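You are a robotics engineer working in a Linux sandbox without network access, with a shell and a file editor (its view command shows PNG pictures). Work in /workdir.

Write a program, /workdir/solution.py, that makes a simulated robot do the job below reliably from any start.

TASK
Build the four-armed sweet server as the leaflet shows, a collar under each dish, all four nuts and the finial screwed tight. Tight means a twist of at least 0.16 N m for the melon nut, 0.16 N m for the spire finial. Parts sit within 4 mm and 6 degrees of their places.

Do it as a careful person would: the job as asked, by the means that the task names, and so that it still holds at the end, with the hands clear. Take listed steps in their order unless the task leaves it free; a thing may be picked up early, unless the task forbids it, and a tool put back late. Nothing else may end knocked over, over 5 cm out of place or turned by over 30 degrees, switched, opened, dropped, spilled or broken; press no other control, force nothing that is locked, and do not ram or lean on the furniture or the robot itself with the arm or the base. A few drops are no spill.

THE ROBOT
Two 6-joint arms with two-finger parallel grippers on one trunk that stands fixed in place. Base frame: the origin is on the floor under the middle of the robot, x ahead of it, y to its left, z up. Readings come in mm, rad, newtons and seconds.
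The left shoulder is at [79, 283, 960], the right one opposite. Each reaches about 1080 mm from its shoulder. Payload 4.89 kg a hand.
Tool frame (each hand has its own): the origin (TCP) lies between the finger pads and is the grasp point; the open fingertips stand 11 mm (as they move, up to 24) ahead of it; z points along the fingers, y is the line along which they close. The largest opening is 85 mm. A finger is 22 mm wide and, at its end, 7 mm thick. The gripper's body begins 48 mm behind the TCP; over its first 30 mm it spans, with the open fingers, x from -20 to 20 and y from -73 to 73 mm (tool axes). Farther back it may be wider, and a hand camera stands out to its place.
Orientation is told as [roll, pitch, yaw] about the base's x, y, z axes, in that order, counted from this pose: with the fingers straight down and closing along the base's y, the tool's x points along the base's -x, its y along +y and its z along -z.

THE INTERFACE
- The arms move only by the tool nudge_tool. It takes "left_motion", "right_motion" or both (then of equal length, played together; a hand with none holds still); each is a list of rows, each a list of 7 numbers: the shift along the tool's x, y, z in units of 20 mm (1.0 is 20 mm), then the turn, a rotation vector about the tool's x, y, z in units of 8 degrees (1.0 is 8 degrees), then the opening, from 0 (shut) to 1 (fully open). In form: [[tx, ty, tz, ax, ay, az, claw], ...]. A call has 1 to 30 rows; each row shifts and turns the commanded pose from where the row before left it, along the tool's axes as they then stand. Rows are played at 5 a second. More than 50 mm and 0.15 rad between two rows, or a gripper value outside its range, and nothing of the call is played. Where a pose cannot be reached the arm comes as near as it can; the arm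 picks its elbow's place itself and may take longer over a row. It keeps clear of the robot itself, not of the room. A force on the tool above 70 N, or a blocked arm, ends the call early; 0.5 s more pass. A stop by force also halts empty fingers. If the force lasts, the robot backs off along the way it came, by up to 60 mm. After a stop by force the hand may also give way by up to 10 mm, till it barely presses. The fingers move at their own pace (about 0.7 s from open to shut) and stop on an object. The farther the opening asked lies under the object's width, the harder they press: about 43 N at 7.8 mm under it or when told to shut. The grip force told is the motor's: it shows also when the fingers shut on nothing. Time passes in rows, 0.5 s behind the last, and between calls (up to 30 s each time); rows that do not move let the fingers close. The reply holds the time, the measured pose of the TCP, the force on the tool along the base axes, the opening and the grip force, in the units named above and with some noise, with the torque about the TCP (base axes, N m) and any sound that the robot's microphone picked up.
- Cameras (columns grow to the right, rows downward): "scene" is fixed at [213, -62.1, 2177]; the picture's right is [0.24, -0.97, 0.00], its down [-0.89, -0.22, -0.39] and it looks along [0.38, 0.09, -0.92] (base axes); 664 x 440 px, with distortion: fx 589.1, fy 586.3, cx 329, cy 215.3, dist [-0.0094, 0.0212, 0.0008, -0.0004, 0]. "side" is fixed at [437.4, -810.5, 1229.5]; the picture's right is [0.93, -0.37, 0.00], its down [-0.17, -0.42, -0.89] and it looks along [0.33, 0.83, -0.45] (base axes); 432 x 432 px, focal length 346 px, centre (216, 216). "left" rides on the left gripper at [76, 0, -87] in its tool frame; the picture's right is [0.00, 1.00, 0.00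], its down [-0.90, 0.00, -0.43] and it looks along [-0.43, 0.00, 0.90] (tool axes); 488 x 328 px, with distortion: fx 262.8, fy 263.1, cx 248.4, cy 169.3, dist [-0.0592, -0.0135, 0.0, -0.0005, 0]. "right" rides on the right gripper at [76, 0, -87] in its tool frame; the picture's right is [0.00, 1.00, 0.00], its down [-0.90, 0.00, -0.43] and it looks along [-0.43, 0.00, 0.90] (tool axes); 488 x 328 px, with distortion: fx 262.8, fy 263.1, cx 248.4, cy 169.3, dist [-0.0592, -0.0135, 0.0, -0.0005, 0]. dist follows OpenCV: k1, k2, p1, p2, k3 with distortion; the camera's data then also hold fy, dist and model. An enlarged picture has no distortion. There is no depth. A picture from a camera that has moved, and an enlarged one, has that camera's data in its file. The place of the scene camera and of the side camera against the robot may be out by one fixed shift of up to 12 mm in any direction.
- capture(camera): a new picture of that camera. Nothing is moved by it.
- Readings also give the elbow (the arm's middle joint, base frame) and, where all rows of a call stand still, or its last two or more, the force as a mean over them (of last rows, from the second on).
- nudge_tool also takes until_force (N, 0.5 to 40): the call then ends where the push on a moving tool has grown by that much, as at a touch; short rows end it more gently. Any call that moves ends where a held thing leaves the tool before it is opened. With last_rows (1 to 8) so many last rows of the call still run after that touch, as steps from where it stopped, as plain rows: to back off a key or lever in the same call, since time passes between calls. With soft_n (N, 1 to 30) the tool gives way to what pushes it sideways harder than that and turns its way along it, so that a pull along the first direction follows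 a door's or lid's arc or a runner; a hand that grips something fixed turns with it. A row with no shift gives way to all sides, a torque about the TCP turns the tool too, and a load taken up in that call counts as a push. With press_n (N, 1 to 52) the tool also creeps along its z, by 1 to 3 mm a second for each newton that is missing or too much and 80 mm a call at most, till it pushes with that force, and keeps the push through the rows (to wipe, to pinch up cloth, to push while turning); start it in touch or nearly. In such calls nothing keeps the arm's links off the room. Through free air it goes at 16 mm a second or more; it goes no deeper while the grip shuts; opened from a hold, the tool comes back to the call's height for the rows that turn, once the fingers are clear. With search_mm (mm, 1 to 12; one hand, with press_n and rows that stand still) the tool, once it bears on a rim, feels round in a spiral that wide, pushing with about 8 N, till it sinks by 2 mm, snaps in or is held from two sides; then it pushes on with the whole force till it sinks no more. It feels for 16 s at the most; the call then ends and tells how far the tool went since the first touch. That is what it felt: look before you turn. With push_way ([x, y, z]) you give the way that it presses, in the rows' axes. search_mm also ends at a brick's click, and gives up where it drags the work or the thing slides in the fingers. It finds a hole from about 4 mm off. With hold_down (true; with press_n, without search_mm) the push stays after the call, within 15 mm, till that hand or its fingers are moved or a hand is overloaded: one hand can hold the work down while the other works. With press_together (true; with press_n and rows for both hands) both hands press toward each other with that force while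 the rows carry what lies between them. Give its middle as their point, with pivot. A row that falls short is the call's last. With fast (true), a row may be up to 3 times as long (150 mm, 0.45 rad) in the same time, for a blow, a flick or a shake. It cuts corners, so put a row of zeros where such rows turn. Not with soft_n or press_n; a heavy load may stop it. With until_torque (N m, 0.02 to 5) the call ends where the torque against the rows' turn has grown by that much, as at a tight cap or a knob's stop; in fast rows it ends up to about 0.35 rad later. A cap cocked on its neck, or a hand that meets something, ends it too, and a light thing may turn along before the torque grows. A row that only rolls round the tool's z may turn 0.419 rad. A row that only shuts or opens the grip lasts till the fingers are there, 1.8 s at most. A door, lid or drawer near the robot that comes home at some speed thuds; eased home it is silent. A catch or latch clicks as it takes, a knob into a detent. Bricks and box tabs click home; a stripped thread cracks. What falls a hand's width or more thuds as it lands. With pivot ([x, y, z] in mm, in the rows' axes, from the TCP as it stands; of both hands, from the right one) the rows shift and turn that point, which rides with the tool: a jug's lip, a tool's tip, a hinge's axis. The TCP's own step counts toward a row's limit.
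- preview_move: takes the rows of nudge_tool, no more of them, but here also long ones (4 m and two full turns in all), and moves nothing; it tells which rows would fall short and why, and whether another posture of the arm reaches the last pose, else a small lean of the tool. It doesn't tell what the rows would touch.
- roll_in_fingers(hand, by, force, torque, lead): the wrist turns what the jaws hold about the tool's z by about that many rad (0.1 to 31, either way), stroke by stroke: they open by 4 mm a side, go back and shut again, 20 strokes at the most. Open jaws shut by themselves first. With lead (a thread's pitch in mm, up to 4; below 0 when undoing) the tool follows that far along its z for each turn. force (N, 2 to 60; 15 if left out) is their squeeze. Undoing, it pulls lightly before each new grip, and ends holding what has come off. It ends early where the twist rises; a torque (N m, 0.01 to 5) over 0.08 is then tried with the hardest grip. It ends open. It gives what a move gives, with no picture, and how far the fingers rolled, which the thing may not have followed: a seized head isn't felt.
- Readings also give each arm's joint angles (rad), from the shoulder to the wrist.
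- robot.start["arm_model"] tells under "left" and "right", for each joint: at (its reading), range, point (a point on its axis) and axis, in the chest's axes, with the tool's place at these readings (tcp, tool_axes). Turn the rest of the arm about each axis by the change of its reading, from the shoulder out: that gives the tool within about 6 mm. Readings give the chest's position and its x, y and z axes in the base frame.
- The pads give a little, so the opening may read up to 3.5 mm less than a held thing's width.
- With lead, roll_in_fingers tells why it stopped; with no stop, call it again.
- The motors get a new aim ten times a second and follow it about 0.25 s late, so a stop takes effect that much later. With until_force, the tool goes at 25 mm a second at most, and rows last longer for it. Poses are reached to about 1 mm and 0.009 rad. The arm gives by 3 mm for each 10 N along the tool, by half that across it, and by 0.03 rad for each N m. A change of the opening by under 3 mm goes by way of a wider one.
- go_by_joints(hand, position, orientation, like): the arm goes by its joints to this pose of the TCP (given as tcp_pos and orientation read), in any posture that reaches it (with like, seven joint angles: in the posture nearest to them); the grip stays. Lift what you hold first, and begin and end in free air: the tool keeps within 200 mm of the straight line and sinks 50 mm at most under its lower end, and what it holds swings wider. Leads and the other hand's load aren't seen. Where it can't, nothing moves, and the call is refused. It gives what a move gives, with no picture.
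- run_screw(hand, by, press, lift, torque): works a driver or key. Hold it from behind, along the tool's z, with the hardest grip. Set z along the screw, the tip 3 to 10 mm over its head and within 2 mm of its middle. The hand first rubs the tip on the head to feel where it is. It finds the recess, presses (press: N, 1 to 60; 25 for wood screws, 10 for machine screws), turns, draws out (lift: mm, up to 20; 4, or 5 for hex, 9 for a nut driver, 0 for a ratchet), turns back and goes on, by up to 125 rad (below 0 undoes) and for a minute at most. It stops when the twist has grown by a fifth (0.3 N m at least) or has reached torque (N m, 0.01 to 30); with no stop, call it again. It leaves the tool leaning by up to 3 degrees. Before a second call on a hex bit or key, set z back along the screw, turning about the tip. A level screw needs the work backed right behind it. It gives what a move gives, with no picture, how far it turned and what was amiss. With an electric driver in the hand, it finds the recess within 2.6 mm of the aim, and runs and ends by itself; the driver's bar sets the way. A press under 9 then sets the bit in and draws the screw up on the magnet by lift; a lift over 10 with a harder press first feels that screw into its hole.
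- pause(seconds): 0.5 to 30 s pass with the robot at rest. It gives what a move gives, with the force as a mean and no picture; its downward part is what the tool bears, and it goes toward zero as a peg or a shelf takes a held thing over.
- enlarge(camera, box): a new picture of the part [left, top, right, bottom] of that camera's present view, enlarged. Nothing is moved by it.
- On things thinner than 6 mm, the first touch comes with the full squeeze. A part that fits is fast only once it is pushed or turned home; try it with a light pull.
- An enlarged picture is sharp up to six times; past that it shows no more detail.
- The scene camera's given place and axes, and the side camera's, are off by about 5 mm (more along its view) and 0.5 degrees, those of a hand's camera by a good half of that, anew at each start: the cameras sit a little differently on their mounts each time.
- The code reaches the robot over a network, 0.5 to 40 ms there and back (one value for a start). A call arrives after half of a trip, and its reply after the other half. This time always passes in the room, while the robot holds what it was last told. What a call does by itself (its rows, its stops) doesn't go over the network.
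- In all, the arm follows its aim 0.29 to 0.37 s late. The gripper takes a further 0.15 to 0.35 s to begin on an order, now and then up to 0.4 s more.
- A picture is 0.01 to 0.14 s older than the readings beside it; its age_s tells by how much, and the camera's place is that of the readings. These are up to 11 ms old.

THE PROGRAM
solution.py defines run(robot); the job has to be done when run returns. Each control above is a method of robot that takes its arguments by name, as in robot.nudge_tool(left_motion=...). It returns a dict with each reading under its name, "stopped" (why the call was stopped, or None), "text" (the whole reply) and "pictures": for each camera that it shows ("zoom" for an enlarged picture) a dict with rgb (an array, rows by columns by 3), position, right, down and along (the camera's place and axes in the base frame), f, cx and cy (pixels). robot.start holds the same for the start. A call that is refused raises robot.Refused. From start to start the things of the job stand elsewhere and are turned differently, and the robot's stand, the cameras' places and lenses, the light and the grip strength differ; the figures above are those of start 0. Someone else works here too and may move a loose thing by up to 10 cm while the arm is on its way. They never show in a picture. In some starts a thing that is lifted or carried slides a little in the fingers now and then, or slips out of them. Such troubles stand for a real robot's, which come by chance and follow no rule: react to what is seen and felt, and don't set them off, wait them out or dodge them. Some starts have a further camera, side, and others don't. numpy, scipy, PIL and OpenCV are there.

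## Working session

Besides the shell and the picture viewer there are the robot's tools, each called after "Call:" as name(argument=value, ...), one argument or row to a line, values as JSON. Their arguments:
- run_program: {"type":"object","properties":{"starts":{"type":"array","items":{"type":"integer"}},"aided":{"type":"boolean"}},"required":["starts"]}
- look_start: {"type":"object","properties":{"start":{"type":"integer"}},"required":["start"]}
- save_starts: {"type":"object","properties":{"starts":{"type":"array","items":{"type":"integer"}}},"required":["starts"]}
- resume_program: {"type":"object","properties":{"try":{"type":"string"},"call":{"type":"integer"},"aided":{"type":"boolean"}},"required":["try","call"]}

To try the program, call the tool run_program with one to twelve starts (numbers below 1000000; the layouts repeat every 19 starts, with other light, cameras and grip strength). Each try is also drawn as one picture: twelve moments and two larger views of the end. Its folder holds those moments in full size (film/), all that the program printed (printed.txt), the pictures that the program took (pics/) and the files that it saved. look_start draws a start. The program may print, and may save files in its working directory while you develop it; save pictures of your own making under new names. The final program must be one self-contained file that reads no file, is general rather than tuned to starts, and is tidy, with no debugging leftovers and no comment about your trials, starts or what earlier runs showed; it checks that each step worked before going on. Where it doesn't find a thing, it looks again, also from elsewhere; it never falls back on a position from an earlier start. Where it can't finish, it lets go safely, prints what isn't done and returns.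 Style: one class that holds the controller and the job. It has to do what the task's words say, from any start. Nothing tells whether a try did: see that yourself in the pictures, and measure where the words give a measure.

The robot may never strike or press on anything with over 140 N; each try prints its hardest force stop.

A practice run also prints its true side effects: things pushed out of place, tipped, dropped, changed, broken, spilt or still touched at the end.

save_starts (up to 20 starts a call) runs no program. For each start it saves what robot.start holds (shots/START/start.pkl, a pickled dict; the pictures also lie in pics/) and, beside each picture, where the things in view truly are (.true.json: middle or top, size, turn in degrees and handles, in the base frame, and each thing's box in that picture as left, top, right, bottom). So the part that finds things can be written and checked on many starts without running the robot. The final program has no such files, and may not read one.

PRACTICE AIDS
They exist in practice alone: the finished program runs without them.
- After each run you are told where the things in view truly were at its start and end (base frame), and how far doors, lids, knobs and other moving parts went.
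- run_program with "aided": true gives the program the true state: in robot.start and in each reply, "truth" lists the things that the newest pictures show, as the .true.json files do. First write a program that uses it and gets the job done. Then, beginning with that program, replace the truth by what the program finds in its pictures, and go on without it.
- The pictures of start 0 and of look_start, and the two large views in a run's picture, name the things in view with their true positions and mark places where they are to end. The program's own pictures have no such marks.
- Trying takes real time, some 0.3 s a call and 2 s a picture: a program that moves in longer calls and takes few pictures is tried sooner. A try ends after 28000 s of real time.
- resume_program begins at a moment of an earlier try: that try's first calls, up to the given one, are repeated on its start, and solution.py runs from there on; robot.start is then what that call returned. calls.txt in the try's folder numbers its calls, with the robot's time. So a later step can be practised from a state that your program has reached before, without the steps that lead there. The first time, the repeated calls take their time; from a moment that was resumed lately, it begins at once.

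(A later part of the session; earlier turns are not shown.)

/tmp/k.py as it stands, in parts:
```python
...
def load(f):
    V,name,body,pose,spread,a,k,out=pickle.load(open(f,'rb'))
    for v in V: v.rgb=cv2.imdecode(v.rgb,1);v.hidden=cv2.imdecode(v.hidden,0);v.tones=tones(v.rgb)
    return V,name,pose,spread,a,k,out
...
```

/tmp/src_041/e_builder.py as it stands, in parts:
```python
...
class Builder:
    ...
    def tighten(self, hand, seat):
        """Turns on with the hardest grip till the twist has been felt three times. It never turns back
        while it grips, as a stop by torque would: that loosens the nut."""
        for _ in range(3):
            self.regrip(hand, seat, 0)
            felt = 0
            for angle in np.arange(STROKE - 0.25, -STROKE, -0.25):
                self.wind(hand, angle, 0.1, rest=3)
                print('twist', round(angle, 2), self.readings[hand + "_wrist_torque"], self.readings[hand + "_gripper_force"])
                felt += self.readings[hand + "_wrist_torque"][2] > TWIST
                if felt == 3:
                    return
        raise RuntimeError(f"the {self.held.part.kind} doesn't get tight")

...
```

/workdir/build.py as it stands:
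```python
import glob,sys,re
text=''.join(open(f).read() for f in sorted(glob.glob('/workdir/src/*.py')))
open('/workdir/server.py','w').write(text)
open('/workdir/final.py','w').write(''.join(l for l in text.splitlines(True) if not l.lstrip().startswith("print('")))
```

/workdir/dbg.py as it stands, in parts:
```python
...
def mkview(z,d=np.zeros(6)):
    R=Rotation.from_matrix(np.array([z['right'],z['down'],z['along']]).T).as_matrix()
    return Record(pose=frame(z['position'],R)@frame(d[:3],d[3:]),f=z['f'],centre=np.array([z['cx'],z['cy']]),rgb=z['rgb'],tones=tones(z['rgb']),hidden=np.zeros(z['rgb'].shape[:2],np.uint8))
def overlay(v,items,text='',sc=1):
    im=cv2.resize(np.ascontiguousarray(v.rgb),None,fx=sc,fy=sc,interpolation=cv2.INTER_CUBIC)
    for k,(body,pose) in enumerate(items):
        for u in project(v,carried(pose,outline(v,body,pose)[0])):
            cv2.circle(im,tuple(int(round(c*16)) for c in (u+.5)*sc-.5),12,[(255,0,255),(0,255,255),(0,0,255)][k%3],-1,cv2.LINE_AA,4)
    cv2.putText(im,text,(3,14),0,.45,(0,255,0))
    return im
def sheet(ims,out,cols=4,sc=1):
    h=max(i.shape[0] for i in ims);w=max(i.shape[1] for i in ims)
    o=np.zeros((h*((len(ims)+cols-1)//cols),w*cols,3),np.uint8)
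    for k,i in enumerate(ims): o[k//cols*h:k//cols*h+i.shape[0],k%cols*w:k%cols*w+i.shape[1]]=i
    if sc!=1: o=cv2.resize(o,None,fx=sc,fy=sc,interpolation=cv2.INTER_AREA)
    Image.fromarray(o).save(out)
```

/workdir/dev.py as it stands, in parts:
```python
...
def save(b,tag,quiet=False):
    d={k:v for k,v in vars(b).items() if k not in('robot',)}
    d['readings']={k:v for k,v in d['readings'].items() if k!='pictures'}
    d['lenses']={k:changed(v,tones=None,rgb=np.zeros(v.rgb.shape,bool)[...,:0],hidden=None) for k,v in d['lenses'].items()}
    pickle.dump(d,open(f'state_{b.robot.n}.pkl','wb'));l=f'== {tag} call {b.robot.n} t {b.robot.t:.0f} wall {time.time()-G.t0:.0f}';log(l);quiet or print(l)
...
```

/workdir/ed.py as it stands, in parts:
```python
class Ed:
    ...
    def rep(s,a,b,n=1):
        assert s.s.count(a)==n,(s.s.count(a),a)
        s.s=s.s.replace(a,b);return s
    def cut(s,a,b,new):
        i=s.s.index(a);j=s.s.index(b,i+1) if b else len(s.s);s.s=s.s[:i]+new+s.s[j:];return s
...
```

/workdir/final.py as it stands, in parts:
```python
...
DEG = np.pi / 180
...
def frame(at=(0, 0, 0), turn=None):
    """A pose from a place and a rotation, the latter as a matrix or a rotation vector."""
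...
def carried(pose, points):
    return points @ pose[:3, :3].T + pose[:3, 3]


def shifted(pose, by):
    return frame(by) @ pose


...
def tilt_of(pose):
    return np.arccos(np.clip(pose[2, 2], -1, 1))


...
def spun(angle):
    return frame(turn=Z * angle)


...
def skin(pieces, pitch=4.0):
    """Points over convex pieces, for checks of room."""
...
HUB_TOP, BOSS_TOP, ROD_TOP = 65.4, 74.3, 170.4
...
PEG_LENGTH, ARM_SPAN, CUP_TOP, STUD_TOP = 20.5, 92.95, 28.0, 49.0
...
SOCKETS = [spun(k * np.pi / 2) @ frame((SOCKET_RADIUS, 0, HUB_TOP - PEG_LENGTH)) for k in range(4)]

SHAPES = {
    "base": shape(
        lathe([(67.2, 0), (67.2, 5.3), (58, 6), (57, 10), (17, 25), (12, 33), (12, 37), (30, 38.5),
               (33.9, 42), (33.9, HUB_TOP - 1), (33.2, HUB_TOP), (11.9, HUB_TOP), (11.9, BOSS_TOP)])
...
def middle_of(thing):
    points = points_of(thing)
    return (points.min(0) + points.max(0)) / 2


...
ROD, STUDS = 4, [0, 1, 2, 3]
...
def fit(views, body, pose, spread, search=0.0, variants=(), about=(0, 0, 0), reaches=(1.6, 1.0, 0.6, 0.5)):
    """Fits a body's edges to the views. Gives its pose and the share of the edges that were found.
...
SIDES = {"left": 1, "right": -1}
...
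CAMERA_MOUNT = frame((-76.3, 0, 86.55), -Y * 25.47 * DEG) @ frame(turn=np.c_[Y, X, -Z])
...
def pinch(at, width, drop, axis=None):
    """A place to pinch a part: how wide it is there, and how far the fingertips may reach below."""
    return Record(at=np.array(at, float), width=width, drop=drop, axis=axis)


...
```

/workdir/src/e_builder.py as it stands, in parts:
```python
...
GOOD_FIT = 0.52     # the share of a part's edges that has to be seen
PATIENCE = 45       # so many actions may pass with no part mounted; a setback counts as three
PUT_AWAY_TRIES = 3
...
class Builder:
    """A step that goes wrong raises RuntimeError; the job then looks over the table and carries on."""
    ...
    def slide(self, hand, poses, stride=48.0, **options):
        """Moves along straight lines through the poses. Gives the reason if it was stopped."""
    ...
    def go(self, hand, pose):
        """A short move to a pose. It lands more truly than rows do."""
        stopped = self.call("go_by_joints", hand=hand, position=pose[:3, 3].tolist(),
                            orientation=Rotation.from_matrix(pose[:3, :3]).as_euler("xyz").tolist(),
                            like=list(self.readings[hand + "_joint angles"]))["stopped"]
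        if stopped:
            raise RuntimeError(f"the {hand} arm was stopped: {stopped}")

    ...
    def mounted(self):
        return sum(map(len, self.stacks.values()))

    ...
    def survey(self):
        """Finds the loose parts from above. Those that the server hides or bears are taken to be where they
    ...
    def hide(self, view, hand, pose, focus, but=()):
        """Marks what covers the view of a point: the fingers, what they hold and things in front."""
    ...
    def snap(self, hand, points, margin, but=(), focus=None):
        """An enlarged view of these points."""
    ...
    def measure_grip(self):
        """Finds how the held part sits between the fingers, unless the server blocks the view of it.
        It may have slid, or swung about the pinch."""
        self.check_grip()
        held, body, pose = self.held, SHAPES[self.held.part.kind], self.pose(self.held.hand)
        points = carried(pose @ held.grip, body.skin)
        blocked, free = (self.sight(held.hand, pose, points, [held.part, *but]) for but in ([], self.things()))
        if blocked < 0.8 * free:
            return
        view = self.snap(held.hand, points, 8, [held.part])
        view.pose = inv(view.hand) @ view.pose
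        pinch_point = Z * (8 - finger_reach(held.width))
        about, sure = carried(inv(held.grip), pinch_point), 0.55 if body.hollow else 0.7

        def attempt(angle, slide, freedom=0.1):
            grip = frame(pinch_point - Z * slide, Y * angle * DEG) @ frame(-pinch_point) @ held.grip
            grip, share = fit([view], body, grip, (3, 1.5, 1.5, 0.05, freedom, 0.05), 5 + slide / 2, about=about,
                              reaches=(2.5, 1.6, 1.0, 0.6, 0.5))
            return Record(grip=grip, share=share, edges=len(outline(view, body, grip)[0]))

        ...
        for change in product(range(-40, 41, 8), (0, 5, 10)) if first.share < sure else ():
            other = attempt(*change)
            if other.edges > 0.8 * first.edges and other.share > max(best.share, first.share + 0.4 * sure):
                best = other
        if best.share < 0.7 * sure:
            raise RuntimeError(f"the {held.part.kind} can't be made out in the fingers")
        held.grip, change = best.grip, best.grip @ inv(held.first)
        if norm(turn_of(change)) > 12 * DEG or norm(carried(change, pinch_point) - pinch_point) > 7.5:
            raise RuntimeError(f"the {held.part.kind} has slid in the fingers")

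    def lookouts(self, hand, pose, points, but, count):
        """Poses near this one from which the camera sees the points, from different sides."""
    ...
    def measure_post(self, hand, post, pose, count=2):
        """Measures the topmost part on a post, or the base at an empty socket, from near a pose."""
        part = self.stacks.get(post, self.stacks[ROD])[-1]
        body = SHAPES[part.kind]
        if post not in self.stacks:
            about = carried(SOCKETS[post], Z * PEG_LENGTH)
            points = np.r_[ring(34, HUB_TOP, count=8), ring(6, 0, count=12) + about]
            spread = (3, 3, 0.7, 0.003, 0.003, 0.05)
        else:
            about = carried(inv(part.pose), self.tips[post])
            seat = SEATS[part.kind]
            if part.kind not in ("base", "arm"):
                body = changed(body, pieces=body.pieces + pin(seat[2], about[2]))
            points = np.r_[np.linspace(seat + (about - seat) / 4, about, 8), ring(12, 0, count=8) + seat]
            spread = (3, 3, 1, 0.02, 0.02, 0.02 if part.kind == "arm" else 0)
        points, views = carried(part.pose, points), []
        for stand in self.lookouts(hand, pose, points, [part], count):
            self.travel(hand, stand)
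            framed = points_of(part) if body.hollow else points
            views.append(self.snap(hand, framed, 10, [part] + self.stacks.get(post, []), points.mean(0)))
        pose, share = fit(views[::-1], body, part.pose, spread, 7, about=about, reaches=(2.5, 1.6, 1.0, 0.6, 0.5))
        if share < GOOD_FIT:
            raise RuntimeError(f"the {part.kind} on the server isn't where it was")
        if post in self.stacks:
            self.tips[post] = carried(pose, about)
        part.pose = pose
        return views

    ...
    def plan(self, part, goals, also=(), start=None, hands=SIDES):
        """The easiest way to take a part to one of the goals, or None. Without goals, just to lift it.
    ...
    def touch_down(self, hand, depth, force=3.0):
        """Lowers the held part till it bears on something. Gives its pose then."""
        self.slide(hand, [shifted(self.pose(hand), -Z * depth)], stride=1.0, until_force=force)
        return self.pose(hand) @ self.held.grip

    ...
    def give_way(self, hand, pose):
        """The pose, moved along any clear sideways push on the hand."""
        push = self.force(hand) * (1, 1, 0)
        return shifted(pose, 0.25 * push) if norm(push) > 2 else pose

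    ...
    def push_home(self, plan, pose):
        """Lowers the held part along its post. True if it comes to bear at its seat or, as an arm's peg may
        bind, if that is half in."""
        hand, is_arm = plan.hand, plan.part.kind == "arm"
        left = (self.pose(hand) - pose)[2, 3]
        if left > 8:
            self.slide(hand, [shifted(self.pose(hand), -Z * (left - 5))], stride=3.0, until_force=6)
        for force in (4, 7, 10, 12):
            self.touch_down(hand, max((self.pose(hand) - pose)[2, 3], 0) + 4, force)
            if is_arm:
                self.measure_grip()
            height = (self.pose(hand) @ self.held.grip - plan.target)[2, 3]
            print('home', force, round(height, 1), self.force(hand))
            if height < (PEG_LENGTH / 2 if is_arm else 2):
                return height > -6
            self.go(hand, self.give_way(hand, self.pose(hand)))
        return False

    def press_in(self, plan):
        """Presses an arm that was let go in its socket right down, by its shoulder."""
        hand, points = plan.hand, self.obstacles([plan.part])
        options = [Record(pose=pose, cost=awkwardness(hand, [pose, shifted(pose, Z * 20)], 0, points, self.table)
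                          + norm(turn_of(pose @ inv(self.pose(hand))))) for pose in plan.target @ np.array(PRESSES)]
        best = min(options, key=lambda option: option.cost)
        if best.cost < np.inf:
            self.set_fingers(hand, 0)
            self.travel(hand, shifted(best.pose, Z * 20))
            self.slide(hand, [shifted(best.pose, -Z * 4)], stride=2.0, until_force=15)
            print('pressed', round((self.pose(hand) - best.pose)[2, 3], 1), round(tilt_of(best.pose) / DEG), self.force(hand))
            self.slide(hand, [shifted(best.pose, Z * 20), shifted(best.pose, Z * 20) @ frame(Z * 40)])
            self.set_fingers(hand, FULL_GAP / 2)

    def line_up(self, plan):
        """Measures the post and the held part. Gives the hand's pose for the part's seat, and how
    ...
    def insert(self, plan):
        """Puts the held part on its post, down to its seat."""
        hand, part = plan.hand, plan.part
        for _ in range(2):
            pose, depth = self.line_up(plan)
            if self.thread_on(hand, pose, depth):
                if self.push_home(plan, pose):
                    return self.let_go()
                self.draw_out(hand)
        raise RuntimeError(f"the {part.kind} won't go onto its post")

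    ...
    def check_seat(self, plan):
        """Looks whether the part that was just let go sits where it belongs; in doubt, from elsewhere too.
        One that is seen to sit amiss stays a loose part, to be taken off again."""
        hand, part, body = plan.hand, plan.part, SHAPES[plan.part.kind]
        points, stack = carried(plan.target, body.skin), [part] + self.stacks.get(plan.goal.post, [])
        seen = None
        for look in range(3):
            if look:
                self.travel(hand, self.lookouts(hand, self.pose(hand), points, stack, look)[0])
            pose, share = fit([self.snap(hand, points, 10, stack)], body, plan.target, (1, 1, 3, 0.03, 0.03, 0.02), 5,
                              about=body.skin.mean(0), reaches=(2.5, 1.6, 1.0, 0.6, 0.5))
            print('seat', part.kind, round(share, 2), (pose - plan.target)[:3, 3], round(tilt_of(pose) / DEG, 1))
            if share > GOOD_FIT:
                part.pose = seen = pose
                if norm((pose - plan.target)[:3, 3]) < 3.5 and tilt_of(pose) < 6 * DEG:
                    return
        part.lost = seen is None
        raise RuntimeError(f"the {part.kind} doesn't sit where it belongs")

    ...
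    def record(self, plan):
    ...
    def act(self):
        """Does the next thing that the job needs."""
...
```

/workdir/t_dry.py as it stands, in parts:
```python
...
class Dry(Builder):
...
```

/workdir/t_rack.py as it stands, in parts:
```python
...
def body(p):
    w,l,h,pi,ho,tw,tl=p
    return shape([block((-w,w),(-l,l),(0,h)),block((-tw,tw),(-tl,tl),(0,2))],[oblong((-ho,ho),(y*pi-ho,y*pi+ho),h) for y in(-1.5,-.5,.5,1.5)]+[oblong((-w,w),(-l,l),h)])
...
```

```bash
cd /workdir; python - <<'EOF'
from ed import Ed
with Ed('src/a_geometry.py') as e:
    e.rep('''
SHAPES = {
''','''# How an arm may hang, tipped outward, if its peg has only caught in the socket's mouth.
HOOKED = [frame((5, 0, PEG_LENGTH), Y * tilt * DEG) @ frame((-4.4, 0, -depth))
          for tilt, depth in product(range(10, 46, 5), (3, 6, 9))]

SHAPES = {
''')
with Ed('src/e_builder.py') as e:
    e.rep('''        """Finds how the held part sits between the fingers, unless the server blocks the view of it.
        It may have slid, or swung about the pinch."""''','''        """Finds how the held part sits between the fingers: it may have slid, or swung about the pinch.
        False if the server blocks the view of it."""''')
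    e.rep('''        if blocked < 0.8 * free:
            return
''','''        if blocked < 0.55 * free:
            return False
''')
    e.rep('''has slid in the fingers")
''','''has slid in the fingers")
        return True
''')
    e.cut('''        """Lowers the held part along its post. True if''','''    def press_in''','''        """Lowers the held part along its post. True if it comes to bear at its seat. An arm whose peg binds
        may swing in the fingers: it is pushed on only while it is seen to be straight, till it is half in."""
        hand, is_arm = plan.hand, plan.part.kind == "arm"
        left = (self.pose(hand) - pose)[2, 3]
        if left > 8:
            self.slide(hand, [shifted(self.pose(hand), -Z * (left - 5))], stride=3.0, until_force=5)
        for force in (4, 6, 8, 10):
            self.touch_down(hand, max((self.pose(hand) - pose)[2, 3], 0) + 4, force)
            straight = is_arm and self.measure_grip() and tilt_of(self.pose(hand) @ self.held.grip) < 6 * DEG
            height = (self.pose(hand) @ self.held.grip - plan.target)[2, 3]
            print('home', force, round(height, 1), self.force(hand), straight)
            if height < (PEG_LENGTH / 2 if straight else 2.5):
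                return height > -6
            if is_arm and not straight:
                break
            self.go(hand, self.give_way(hand, self.pose(hand)))
        return False

''')
    e.rep('''        for _ in range(2):
            pose, depth = self.line_up(plan)''','''        for _ in range(3):
            pose, depth = self.line_up(plan)''')
    e.rep('''            pose, share = fit([self.snap(hand, points, 10, stack)], body, plan.target, (1, 1, 3, 0.03, 0.03, 0.02), 5,
                              about=body.skin.mean(0), reaches=(2.5, 1.6, 1.0, 0.6, 0.5))
''','''            views, about = [self.snap(hand, points, 10, stack)], body.skin.mean(0)
            pose, share = fit(views, body, plan.target, (1, 1, 3, 0.03, 0.03, 0.02), 5, about=about, reaches=WIDE)
            if share < GOOD_FIT and part.kind == "arm":
                pose, share = max((fit(views, body, plan.target @ hooked, (2, 2, 3, 0.1, 0.1, 0.1), 5, about=about,
                                       reaches=WIDE) for hooked in HOOKED), key=lambda fitted: fitted[1])
''')
    e.rep('''about=about,
                              reaches=(2.5, 1.6, 1.0, 0.6, 0.5))''','''about=about,
                              reaches=WIDE)''')
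    e.rep('''about=about, reaches=(2.5, 1.6, 1.0, 0.6, 0.5))''','''about=about, reaches=WIDE)''')
    e.rep('''PATIENCE = 45 ''','''WIDE = (2.5, 1.6, 1.0, 0.6, 0.5)  # how far off edges are sought, round by round
PATIENCE = 45 ''')
EOF
python build.py; cat > /tmp/hk.py <<'EOF'
import sys;sys.path.insert(0,'/workdir')
from t_dry import *
import dbg,time
from importlib import reload
import final as F
b=Dry(213);b.survey();b.calibrated=set(SIDES)
base=[p for p in b.loose if p.kind=='base'][0];base.pose=frame((725,17,740))@spun(-8*DEG);b.loose.remove(base) if 0 else None
b.loose=[p for p in b.loose if p is not base];b.site=base.pose;b.stacks[ROD]=[base];b.tips[ROD]=carried(base.pose,Z*ROD_TOP)
arms=[p for p in b.loose if p.kind=='arm']
for k in(1,2,3): b.record(Record(part=arms[k],goal=Record(post=k),target=base.pose@SOCKETS[k]))
T=base.pose@SOCKETS[0];body=SHAPES['arm'];ims=[]
for n in(346,349,352):
    z=json.load(open(f'runs/044_start213/pics/{n}_zoom.json'));z['rgb']=np.array(Image.open(f'runs/044_start213/pics/{n}_zoom.png').convert('RGB'))
    v=mkview(z);b.readings['right_finger_gap']=42.5;b.hide(v,'right',v.pose@inv(CAMERA_MOUNT),carried(T,body.skin).mean(0),[arms[0]])
    t=time.time();p0,s0=F.fit([v],body,T,(1,1,3,.03,.03,.02),5,about=body.skin.mean(0),reaches=WIDE)
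    p,s=max((F.fit([v],body,T@h,(2,2,3,.1,.1,.1),5,about=body.skin.mean(0),reaches=WIDE) for h in HOOKED),key=lambda r:r[1])
    print(n,round(s0,2),round(s,2),round(tilt_of(p)/DEG),(inv(T)@p)[:3,3],middle_of(Record(kind='arm',pose=p)),round(time.time()-t,1))
    ims.append(overlay(v,[(body,p)]))
sheet(ims,'/tmp/m.png',3)
arms[0].pose=p;arms[0].sure=True
b.log=[]
for _ in range(4):
    b.act();print(b.log,b.mounted())
EOF
python /tmp/hk.py
```

```text
346 0.44 0.82 43 [-4.02 -0.89 17.78] [791.44   4.77 783.56] 2.9
349 0.41 0.83 43 [-3.93 -0.94 17.69] [791.52   4.72 783.46] 2.3
352 0.53 0.86 43 [-4.27 -0.89 19.36] [791.11   4.63 784.98] 2.6
['>armR7'] 4
['>armR7', 'armR7'] 5
['>armR7', 'armR7', 'columR22'] 6
['>armR7', 'armR7', 'columR22', 'collaR22'] 7
```

View /tmp/m.png

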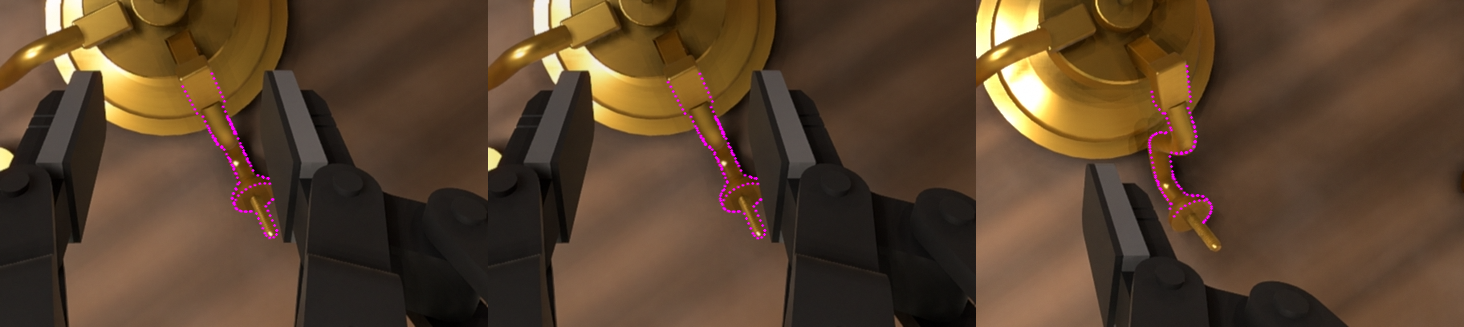

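```bash
cd /workdir; python - <<'EOF'
from ed import Ed
with Ed('src/a_geometry.py') as e:
    e.rep('range(10, 46, 5)','range(15, 56, 5)')
with Ed('src/e_builder.py') as e:
    e.rep('''            if share < GOOD_FIT and part.kind == "arm":
                pose, share = max((fit(views, body, plan.target @ hooked, (2, 2, 3, 0.1, 0.1, 0.1), 5, about=about,
                                       reaches=WIDE) for hooked in HOOKED), key=lambda fitted: fitted[1])
''','''            if share < 0.7 and part.kind == "arm":
                hanging = max((fit(views, body, plan.target @ hooked, (2, 2, 3, 0.1, 0.1, 0.1), 5, about=about,
                                   reaches=WIDE) for hooked in HOOKED), key=lambda fitted: fitted[1])
                pose, share = hanging if hanging[1] > share + 0.15 else (pose, share)
''')
EOF
python build.py; cat > /tmp/hk2.py <<'EOF'
import sys;sys.path.insert(0,'/workdir')
from t_dry import *
import final as F,re
# real put_on / check_seat code paths on the fake robot
class D(Dry):
    insert=Builder.insert;check_seat=Builder.check_seat
    def measure_grip(s): return s.rng.random()<.7
    def touch_down(s,hand,depth,force=3): s.slide(hand,[shifted(s.pose(hand),-Z*(depth-4))]);return s.pose(hand)@s.held.grip
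b=D(4);b.survey()
while b.mounted()<7: b.act()
print(b.log)
# the three real pictures through check_seat
server.fit=F.fit
T=frame((725,17,740))@spun(-8*DEG)@SOCKETS[0];pics=iter((346,349,352))
def snap(*a,**k):
    n=next(pics);z=json.load(open(f'runs/044_start213/pics/{n}_zoom.json'));z['rgb']=np.array(Image.open(f'runs/044_start213/pics/{n}_zoom.png').convert('RGB'));return mkview(z)
b.snap=snap;b.travel=lambda *a:None;b.lookouts=lambda *a:[0];part=Record(kind='arm',pose=T)
try: b.check_seat(Record(hand='right',part=part,target=T,goal=Record(post=9)))
except RuntimeError as e: print(e,part.lost,round(tilt_of(part.pose)/DEG))
S=[float(l.split()[3]) for f in glob.glob('runs/04[12]_*/log.txt')+glob.glob('runs/039_*/log.txt') for l in open(f) if l.startswith('!! seat arm')];print(sorted(S)[:8])
EOF
python /tmp/hk2.py; awk 'length>120' final.py; grep -c "print(" final.py
```

```text
['>slide', 'armL7', 'armR7', 'armR7', '>armR22', 'armR7', 'columR22', 'collaR0']
the arm doesn't sit where it belongs False 44
[0.74, 0.76, 0.8, 0.81, 0.82, 0.83, 0.84, 0.84]
4
```

```bash
cd /workdir; cp final.py solution.py; cp final.py safe_v4.py
```

```text
(no output)
```

Call:
run_program(
  starts=[232,300,322,343],
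)

```text
start 232: the program ran to its end; ended at 1803 s after 1114 calls; force stops 0; side effects: none; picture: runs/045_start232/film.png
truly, at the start (base frame, mm): sweet server base middle [756.0, 11.0, 825.0], turned -74.0 degrees; scroll arm middle [926.0, -258.0, 764.0], turned -61.0 degrees; leaf collar middle [650.0, 460.0, 745.0], turned 117.0 degrees; small sweet dish middle [859.0, 250.0, 750.0], turned -139.0 degrees; scroll arm middle [665.0, -170.0, 764.0], turned 100.0 degrees; leaf collar middle [911.0, 405.0, 745.0], turned 71.0 degrees; small sweet dish middle [757.0, 392.0, 750.0], turned 152.0 degrees; scroll arm middle [874.0, -343.0, 766.0], turned 0.0 degrees; leaf collar middle [910.0, 153.0, 745.0], turned -88.0 degrees; small sweet dish middle [679.0, 243.0, 750.0], turned 139.0 degrees; scroll arm middle [1036.0, -477.0, 764.0], turned -19.0 degrees; leaf collar middle [617.0, -7.0, 745.0], turned -77.0 degrees; small sweet dish middle [1078.0, 375.0, 750.0], turned 89.0 degrees; flanged column middle [961.0, -86.0, 777.0], turned -1.0 degrees; leaf collar middle [747.0, -107.0, 745.0], turned 23.0 degrees; large sweet dish middle [702.0, -393.0, 750.0], turned -88.0 degrees
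truly, at the end (base frame, mm): sweet server base middle [716.0, 35.0, 825.0], turned -93.0 degrees; scroll arm middle [712.0, -36.0, 808.0], turned -93.0 degrees; leaf collar middle [716.0, 35.0, 895.0], turned 98.0 degrees; small sweet dish middle [600.0, 41.0, 832.0], turned -151.0 degrees; scroll arm middle [645.0, 39.0, 808.0], turned 177.0 degrees; leaf collar middle [832.0, 28.0, 817.0], turned 27.0 degrees; small sweet dish middle [710.0, -82.0, 832.0], turned 108.0 degrees; scroll arm middle [720.0, 106.0, 808.0], turned 87.0 degrees; leaf collar middle [723.0, 150.0, 817.0], turned -111.0 degrees; small sweet dish middle [723.0, 150.0, 832.0], turned 124.0 degrees; scroll arm middle [787.0, 31.0, 808.0], turned -3.0 degrees; leaf collar middle [600.0, 41.0, 817.0], turned -126.0 degrees; small sweet dish middle [833.0, 28.0, 832.0], turned 13.0 degrees; flanged column middle [716.0, 35.0, 852.0], turned 8.0 degrees; leaf collar middle [710.0, -81.0, 817.0], turned 68.0 degrees; large sweet dish middle [717.0, 36.0, 910.0], turned -43.0 degrees
Setback: the collar isn't between the fingers
Setback: the right arm was stopped: stopped in row 9 (right hand): the held thing left the tool; the commanded pose is now the measured one
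Setback: the nut isn't where it was
The sweet server is built.

start 300: the program ran to its end; ended at 1503 s after 1009 calls; force stops 0; side effects: none; picture: runs/045_start300/film.png
truly, at the start (base frame, mm): sweet server base middle [912.0, -131.0, 825.0], turned -86.0 degrees; scroll arm middle [1007.0, -538.0, 764.0], turned 19.0 degrees; leaf collar middle [596.0, 33.0, 745.0], turned -174.0 degrees; small sweet dish middle [695.0, 47.0, 750.0], turned 41.0 degrees; scroll arm middle [880.0, -517.0, 749.0], turned 98.0 degrees; leaf collar middle [764.0, -91.0, 745.0], turned -75.0 degrees; small sweet dish middle [728.0, 257.0, 750.0], turned 70.0 degrees; scroll arm middle [904.0, -321.0, 764.0], turned 99.0 degrees; leaf collar middle [601.0, 206.0, 745.0], turned 5.0 degrees; small sweet dish middle [672.0, -129.0, 750.0], turned -13.0 degrees; scroll arm middle [936.0, -696.0, 764.0], turned 69.0 degrees; leaf collar middle [731.0, -300.0, 745.0], turned 2.0 degrees; small sweet dish middle [894.0, 254.0, 750.0], turned 11.0 degrees; flanged column middle [675.0, -489.0, 777.0], turned -136.0 degrees; leaf collar middle [789.0, -308.0, 745.0], turned 43.0 degrees; large sweet dish middle [710.0, -700.0, 750.0], turned 177.0 degrees
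truly, at the end (base frame, mm): sweet server base middle [755.0, 19.0, 825.0], turned -76.0 degrees; scroll arm middle [737.0, 88.0, 808.0], turned 104.0 degrees; leaf collar middle [726.0, 132.0, 817.0], turned -160.0 degrees; small sweet dish middle [783.0, -94.0, 832.0], turned 9.0 degrees; scroll arm middle [772.0, -50.0, 808.0], turned -76.0 degrees; leaf collar middle [783.0, -93.0, 817.0], turned -76.0 degrees; small sweet dish middle [868.0, 48.0, 832.0], turned 53.0 degrees; scroll arm middle [686.0, 1.0, 808.0], turned -166.0 degrees; leaf collar middle [642.0, -10.0, 817.0], turned -2.0 degrees; small sweet dish middle [726.0, 132.0, 832.0], turned 17.0 degrees; scroll arm middle [824.0, 36.0, 808.0], turned 14.0 degrees; leaf collar middle [868.0, 47.0, 817.0], turned 47.0 degrees; small sweet dish middle [641.0, -10.0, 832.0], turned -2.0 degrees; flanged column middle [754.0, 19.0, 852.0], turned -82.0 degrees; leaf collar middle [754.0, 19.0, 895.0], turned 73.0 degrees; large sweet dish middle [754.0, 19.0, 910.0], turned -126.0 degrees
The sweet server is built.

start 322: the program ran to its end; ended at 1424 s after 951 calls; force stops 0; side effects: none; picture: runs/045_start322/film.png
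truly, at the start (base frame, mm): sweet server base middle [818.0, -168.0, 825.0], turned -87.0 degrees; scroll arm middle [949.0, -394.0, 764.0], turned 24.0 degrees; leaf collar middle [690.0, 293.0, 745.0], turned 103.0 degrees; small sweet dish middle [826.0, 48.0, 750.0], turned 14.0 degrees; scroll arm middle [874.0, -488.0, 766.0], turned 0.0 degrees; leaf collar middle [645.0, 41.0, 745.0], turned -88.0 degrees; small sweet dish middle [774.0, 189.0, 750.0], turned -144.0 degrees; scroll arm middle [922.0, -623.0, 764.0], turned 143.0 degrees; leaf collar middle [663.0, 143.0, 745.0], turned 159.0 degrees; small sweet dish middle [658.0, -141.0, 750.0], turned 16.0 degrees; scroll arm middle [804.0, -330.0, 749.0], turned 70.0 degrees; leaf collar middle [756.0, -63.0, 745.0], turned -165.0 degrees; small sweet dish middle [1042.0, 115.0, 750.0], turned -80.0 degrees; flanged column middle [620.0, -269.0, 777.0], turned -13.0 degrees; leaf collar middle [704.0, -272.0, 745.0], turned 158.0 degrees; large sweet dish middle [701.0, -713.0, 750.0], turned -74.0 degrees
truly, at the end (base frame, mm): sweet server base middle [694.0, -161.0, 825.0], turned -61.0 degrees; scroll arm middle [757.0, -127.0, 808.0], turned 29.0 degrees; leaf collar middle [695.0, -161.0, 895.0], turned 74.0 degrees; small sweet dish middle [797.0, -106.0, 832.0], turned -1.0 degrees; scroll arm middle [632.0, -195.0, 808.0], turned -151.0 degrees; leaf collar middle [593.0, -216.0, 817.0], turned -99.0 degrees; small sweet dish middle [592.0, -217.0, 832.0], turned 169.0 degrees; scroll arm middle [660.0, -99.0, 808.0], turned 119.0 degrees; leaf collar middle [797.0, -106.0, 817.0], turned 157.0 degrees; small sweet dish middle [639.0, -60.0, 832.0], turned 29.0 degrees; scroll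 arm middle [729.0, -224.0, 808.0], turned -61.0 degrees; leaf collar middle [639.0, -60.0, 817.0], turned -144.0 degrees; small sweet dish middle [750.0, -263.0, 832.0], turned -65.0 degrees; flanged column middle [695.0, -161.0, 852.0], turned 37.0 degrees; leaf collar middle [750.0, -262.0, 817.0], turned 128.0 degrees; large sweet dish middle [695.0, -162.0, 910.0], turned -29.0 degrees
The sweet server is built.

start 343: the program ran to its end; ended at 1885 s after 1173 calls; force stops 0; side effects: none; picture: runs/045_start343/film.png
truly, at the start (base frame, mm): sweet server base middle [799.0, -149.0, 825.0], turned -97.0 degrees; scroll arm middle [966.0, -268.0, 764.0], turned 19.0 degrees; leaf collar middle [749.0, 7.0, 745.0], turned -81.0 degrees; small sweet dish middle [890.0, 237.0, 750.0], turned 85.0 degrees; scroll arm middle [726.0, -419.0, 764.0], turned -178.0 degrees; leaf collar middle [801.0, 356.0, 745.0], turned -77.0 degrees; small sweet dish middle [644.0, 258.0, 750.0], turned 95.0 degrees; scroll arm middle [852.0, -526.0, 764.0], turned 91.0 degrees; leaf collar middle [741.0, 167.0, 745.0], turned -52.0 degrees; small sweet dish middle [655.0, 11.0, 750.0], turned -27.0 degrees; scroll arm middle [981.0, -575.0, 764.0], turned -57.0 degrees; leaf collar middle [906.0, -75.0, 745.0], turned 8.0 degrees; small sweet dish middle [926.0, 22.0, 750.0], turned 58.0 degrees; flanged column middle [663.0, -110.0, 777.0], turned 107.0 degrees; leaf collar middle [977.0, -139.0, 745.0], turned -25.0 degrees; large sweet dish middle [712.0, -669.0, 750.0], turned -115.0 degrees
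truly, at the end (base frame, mm): sweet server base middle [667.0, -80.0, 825.0], turned -101.0 degrees; scroll arm middle [737.0, -94.0, 808.0], turned -11.0 degrees; leaf collar middle [781.0, -103.0, 817.0], turned -65.0 degrees; small sweet dish middle [689.0, 33.0, 832.0], turned 53.0 degrees; scroll arm middle [597.0, -67.0, 808.0], turned 169.0 degrees; leaf collar middle [667.0, -81.0, 895.0], turned -97.0 degrees; small sweet dish middle [645.0, -195.0, 832.0], turned 64.0 degrees; scroll arm middle [654.0, -150.0, 808.0], turned -101.0 degrees; leaf collar middle [553.0, -59.0, 817.0], turned -67.0 degrees; small sweet dish middle [782.0, -103.0, 832.0], turned -25.0 degrees; scroll arm middle [681.0, -11.0, 808.0], turned 79.0 degrees; leaf collar middle [689.0, 33.0, 817.0], turned -8.0 degrees; small sweet dish middle [553.0, -58.0, 832.0], turned 28.0 degrees; flanged column middle [667.0, -80.0, 852.0], turned 107.0 degrees; leaf collar middle [645.0, -195.0, 817.0], turned -26.0 degrees; large sweet dish middle [668.0, -81.0, 910.0], turned -70.0 degrees
The sweet server is built.
```

```bash
cd /workdir; cmp solution.py safe_v4.py && echo same; cat > ends.py <<'EOF'
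import sys
from PIL import Image
ims=[Image.open(f'runs/{s}/film.png').crop((0,600,640,1000)) for s in sys.argv[1:]]
out=Image.new('RGB',(1280,400*((len(ims)+1)//2)))
for i,m in enumerate(ims): out.paste(m,(640*(i%2),400*(i//2)))
out.save('/tmp/ends.png')
EOF
python ends.py 044_start{190,234,256} 045_start{232,300,322,343}
```

```text
same
```

View /tmp/ends.png

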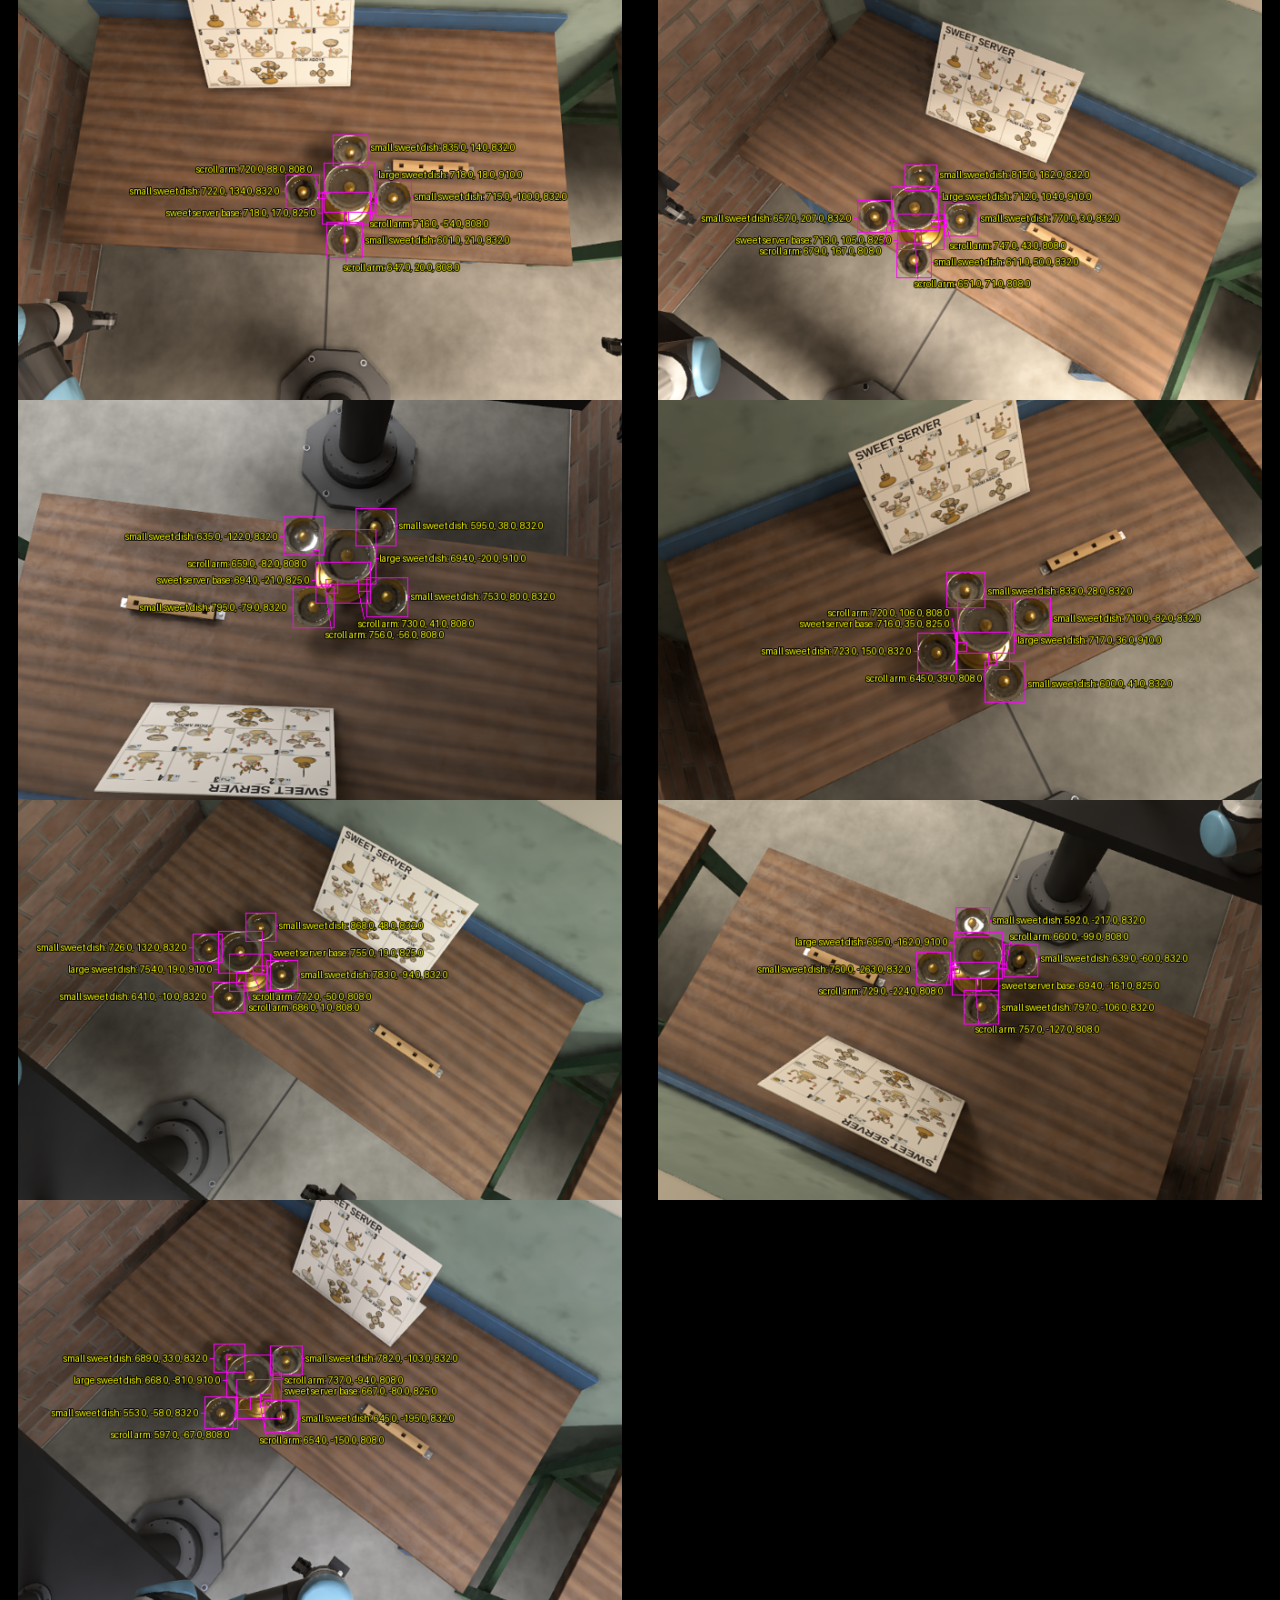

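Call:
run_program(
  starts=[382,410,444,483],
)

```text
start 382: the program ran to its end; ended at 1489 s after 966 calls; force stops 0; side effects: none; picture: runs/046_start382/film.png
truly, at the start (base frame, mm): sweet server base middle [918.0, -42.0, 825.0], turned -6.0 degrees; scroll arm middle [978.0, -404.0, 764.0], turned -106.0 degrees; leaf collar middle [732.0, 141.0, 745.0], turned 1.0 degrees; small sweet dish middle [784.0, 376.0, 750.0], turned -93.0 degrees; scroll arm middle [906.0, -498.0, 764.0], turned 81.0 degrees; leaf collar middle [920.0, 334.0, 745.0], turned 91.0 degrees; small sweet dish middle [666.0, 413.0, 750.0], turned -176.0 degrees; scroll arm middle [845.0, -462.0, 764.0], turned -97.0 degrees; leaf collar middle [854.0, 463.0, 745.0], turned -131.0 degrees; small sweet dish middle [620.0, 127.0, 750.0], turned -101.0 degrees; scroll arm middle [610.0, -385.0, 764.0], turned -89.0 degrees; leaf collar middle [807.0, 292.0, 745.0], turned 92.0 degrees; small sweet dish middle [905.0, 211.0, 750.0], turned 64.0 degrees; flanged column middle [761.0, -128.0, 777.0], turned -64.0 degrees; leaf collar middle [918.0, 85.0, 745.0], turned -58.0 degrees; large sweet dish middle [723.0, -385.0, 750.0], turned -22.0 degrees
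truly, at the end (base frame, mm): sweet server base middle [662.0, 61.0, 825.0], turned -5.0 degrees; scroll arm middle [669.0, 132.0, 808.0], turned 85.0 degrees; leaf collar middle [652.0, -54.0, 817.0], turned -29.0 degrees; small sweet dish middle [652.0, -55.0, 832.0], turned -138.0 degrees; scroll arm middle [733.0, 55.0, 808.0], turned -5.0 degrees; leaf collar middle [778.0, 50.0, 817.0], turned 60.0 degrees; small sweet dish middle [547.0, 73.0, 832.0], turned 155.0 degrees; scroll arm middle [656.0, -9.0, 808.0], turned -95.0 degrees; leaf collar middle [662.0, 62.0, 895.0], turned -162.0 degrees; small sweet dish middle [778.0, 49.0, 832.0], turned -101.0 degrees; scroll arm middle [592.0, 68.0, 808.0], turned 175.0 degrees; leaf collar middle [547.0, 72.0, 817.0], turned 78.0 degrees; small sweet dish middle [674.0, 177.0, 832.0], turned 64.0 degrees; flanged column middle [662.0, 62.0, 852.0], turned -49.0 degrees; leaf collar middle [674.0, 176.0, 817.0], turned -58.0 degrees; large sweet dish middle [663.0, 61.0, 910.0], turned 24.0 degrees
The sweet server is built.

start 410: the program ran to its end; ended at 1433 s after 959 calls; force stops 0; side effects: none; picture: runs/046_start410/film.png
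truly, at the start (base frame, mm): sweet server base middle [844.0, -118.0, 825.0], turned -104.0 degrees; scroll arm middle [878.0, -242.0, 764.0], turned 6.0 degrees; leaf collar middle [712.0, 35.0, 745.0], turned -40.0 degrees; small sweet dish middle [815.0, 240.0, 750.0], turned -87.0 degrees; scroll arm middle [892.0, -291.0, 764.0], turned 6.0 degrees; leaf collar middle [817.0, 96.0, 745.0], turned 49.0 degrees; small sweet dish middle [1004.0, 265.0, 750.0], turned 29.0 degrees; scroll arm middle [956.0, -422.0, 764.0], turned -137.0 degrees; leaf collar middle [629.0, 65.0, 745.0], turned 25.0 degrees; small sweet dish middle [675.0, -77.0, 750.0], turned -143.0 degrees; scroll arm middle [838.0, -593.0, 764.0], turned 28.0 degrees; leaf collar middle [706.0, 201.0, 745.0], turned -151.0 degrees; small sweet dish middle [980.0, 100.0, 750.0], turned 73.0 degrees; flanged column middle [662.0, -312.0, 777.0], turned 0.0 degrees; leaf collar middle [606.0, -222.0, 745.0], turned 17.0 degrees; large sweet dish middle [668.0, -554.0, 750.0], turned 98.0 degrees
truly, at the end (base frame, mm): sweet server base middle [658.0, -101.0, 825.0], turned -91.0 degrees; scroll arm middle [729.0, -102.0, 808.0], turned -1.0 degrees; leaf collar middle [542.0, -98.0, 817.0], turned -41.0 degrees; small sweet dish middle [541.0, -98.0, 832.0], turned -117.0 degrees; scroll arm middle [659.0, -30.0, 808.0], turned 89.0 degrees; leaf collar middle [773.0, -103.0, 817.0], turned -7.0 degrees; small sweet dish middle [655.0, -217.0, 832.0], turned 13.0 degrees; scroll arm middle [587.0, -100.0, 808.0], turned 179.0 degrees; leaf collar middle [655.0, -217.0, 817.0], turned 66.0 degrees; small sweet dish middle [774.0, -103.0, 832.0], turned -159.0 degrees; scroll arm middle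 [656.0, -172.0, 808.0], turned -91.0 degrees; leaf collar middle [658.0, -100.0, 895.0], turned -178.0 degrees; small sweet dish middle [659.0, 16.0, 832.0], turned 27.0 degrees; flanged column middle [658.0, -101.0, 852.0], turned 14.0 degrees; leaf collar middle [659.0, 15.0, 817.0], turned 50.0 degrees; large sweet dish middle [658.0, -101.0, 910.0], turned 142.0 degrees
Setback: the left camera lost sight of a collar
The sweet server is built.

start 444: the program ran to its end; ended at 1417 s after 945 calls; force stops 0; side effects: none; picture: runs/046_start444/film.png
truly, at the start (base frame, mm): sweet server base middle [857.0, -32.0, 825.0], turned 4.0 degrees; scroll arm middle [774.0, -275.0, 764.0], turned -175.0 degrees; leaf collar middle [1067.0, 189.0, 745.0], turned 141.0 degrees; small sweet dish middle [749.0, 118.0, 750.0], turned -24.0 degrees; scroll arm middle [929.0, -544.0, 764.0], turned -8.0 degrees; leaf collar middle [843.0, 137.0, 745.0], turned 65.0 degrees; small sweet dish middle [754.0, 308.0, 750.0], turned -56.0 degrees; scroll arm middle [902.0, -268.0, 764.0], turned 174.0 degrees; leaf collar middle [743.0, 421.0, 745.0], turned -29.0 degrees; small sweet dish middle [689.0, -19.0, 750.0], turned 94.0 degrees; scroll arm middle [751.0, -182.0, 764.0], turned 74.0 degrees; leaf collar middle [646.0, 88.0, 745.0], turned -21.0 degrees; small sweet dish middle [968.0, 139.0, 750.0], turned 34.0 degrees; flanged column middle [636.0, -236.0, 777.0], turned 164.0 degrees; leaf collar middle [695.0, -349.0, 745.0], turned -88.0 degrees; large sweet dish middle [694.0, -484.0, 750.0], turned 179.0 degrees
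truly, at the end (base frame, mm): sweet server base middle [731.0, 13.0, 825.0], turned 6.0 degrees; scroll arm middle [738.0, -58.0, 808.0], turned -84.0 degrees; leaf collar middle [847.0, 24.0, 817.0], turned 96.0 degrees; small sweet dish middle [847.0, 24.0, 832.0], turned -10.0 degrees; scroll arm middle [802.0, 20.0, 808.0], turned 6.0 degrees; leaf collar middle [721.0, 129.0, 817.0], turned 64.0 degrees; small sweet dish middle [743.0, -103.0, 832.0], turned -37.0 degrees; scroll arm middle [724.0, 84.0, 808.0], turned 96.0 degrees; leaf collar middle [731.0, 13.0, 895.0], turned -51.0 degrees; small sweet dish middle [720.0, 130.0, 832.0], turned 94.0 degrees; scroll arm middle [660.0, 6.0, 808.0], turned -174.0 degrees; leaf collar middle [742.0, -102.0, 817.0], turned -52.0 degrees; small sweet dish middle [616.0, 1.0, 832.0], turned 3.0 degrees; flanged column middle [731.0, 14.0, 852.0], turned -173.0 degrees; leaf collar middle [617.0, 1.0, 817.0], turned -57.0 degrees; large sweet dish middle [731.0, 13.0, 910.0], turned -154.0 degrees
The sweet server is built.

start 483: the program ran to its end; ended at 1440 s after 985 calls; force stops 0; side effects: none; picture: runs/046_start483/film.png
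truly, at the start (base frame, mm): sweet server base middle [868.0, -29.0, 825.0], turned -93.0 degrees; scroll arm middle [755.0, -322.0, 764.0], turned -175.0 degrees; leaf collar middle [799.0, 360.0, 745.0], turned -56.0 degrees; small sweet dish middle [1097.0, 329.0, 750.0], turned -48.0 degrees; scroll arm middle [952.0, -392.0, 764.0], turned -39.0 degrees; leaf collar middle [804.0, 304.0, 745.0], turned 176.0 degrees; small sweet dish middle [735.0, 207.0, 750.0], turned -91.0 degrees; scroll arm middle [1028.0, -197.0, 764.0], turned 141.0 degrees; leaf collar middle [797.0, 84.0, 745.0], turned -94.0 degrees; small sweet dish middle [713.0, 74.0, 750.0], turned -90.0 degrees; scroll arm middle [719.0, -403.0, 764.0], turned -21.0 degrees; leaf collar middle [990.0, 12.0, 745.0], turned -43.0 degrees; small sweet dish middle [925.0, 157.0, 750.0], turned 58.0 degrees; flanged column middle [705.0, -158.0, 777.0], turned 6.0 degrees; leaf collar middle [784.0, -192.0, 745.0], turned -100.0 degrees; large sweet dish middle [804.0, -580.0, 750.0], turned -3.0 degrees
truly, at the end (base frame, mm): sweet server base middle [708.0, -21.0, 825.0], turned -66.0 degrees; scroll arm middle [679.0, 44.0, 808.0], turned 114.0 degrees; leaf collar middle [707.0, -21.0, 895.0], turned -86.0 degrees; small sweet dish middle [755.0, -128.0, 832.0], turned -18.0 degrees; scroll arm middle [773.0, 7.0, 808.0], turned 24.0 degrees; leaf collar middle [755.0, -127.0, 817.0], turned 135.0 degrees; small sweet dish middle [660.0, 85.0, 832.0], turned -121.0 degrees; scroll arm middle [643.0, -50.0, 808.0], turned -156.0 degrees; leaf collar middle [602.0, -68.0, 817.0], turned -46.0 degrees; small sweet dish middle [601.0, -68.0, 832.0], turned -108.0 degrees; scroll arm middle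 [737.0, -86.0, 808.0], turned -66.0 degrees; leaf collar middle [814.0, 25.0, 817.0], turned -59.0 degrees; small sweet dish middle [815.0, 25.0, 832.0], turned 42.0 degrees; flanged column middle [708.0, -21.0, 852.0], turned 20.0 degrees; leaf collar middle [661.0, 85.0, 817.0], turned -142.0 degrees; large sweet dish middle [708.0, -21.0, 910.0], turned 41.0 degrees
Setback: the small dish isn't between the fingers
The sweet server is built.
```

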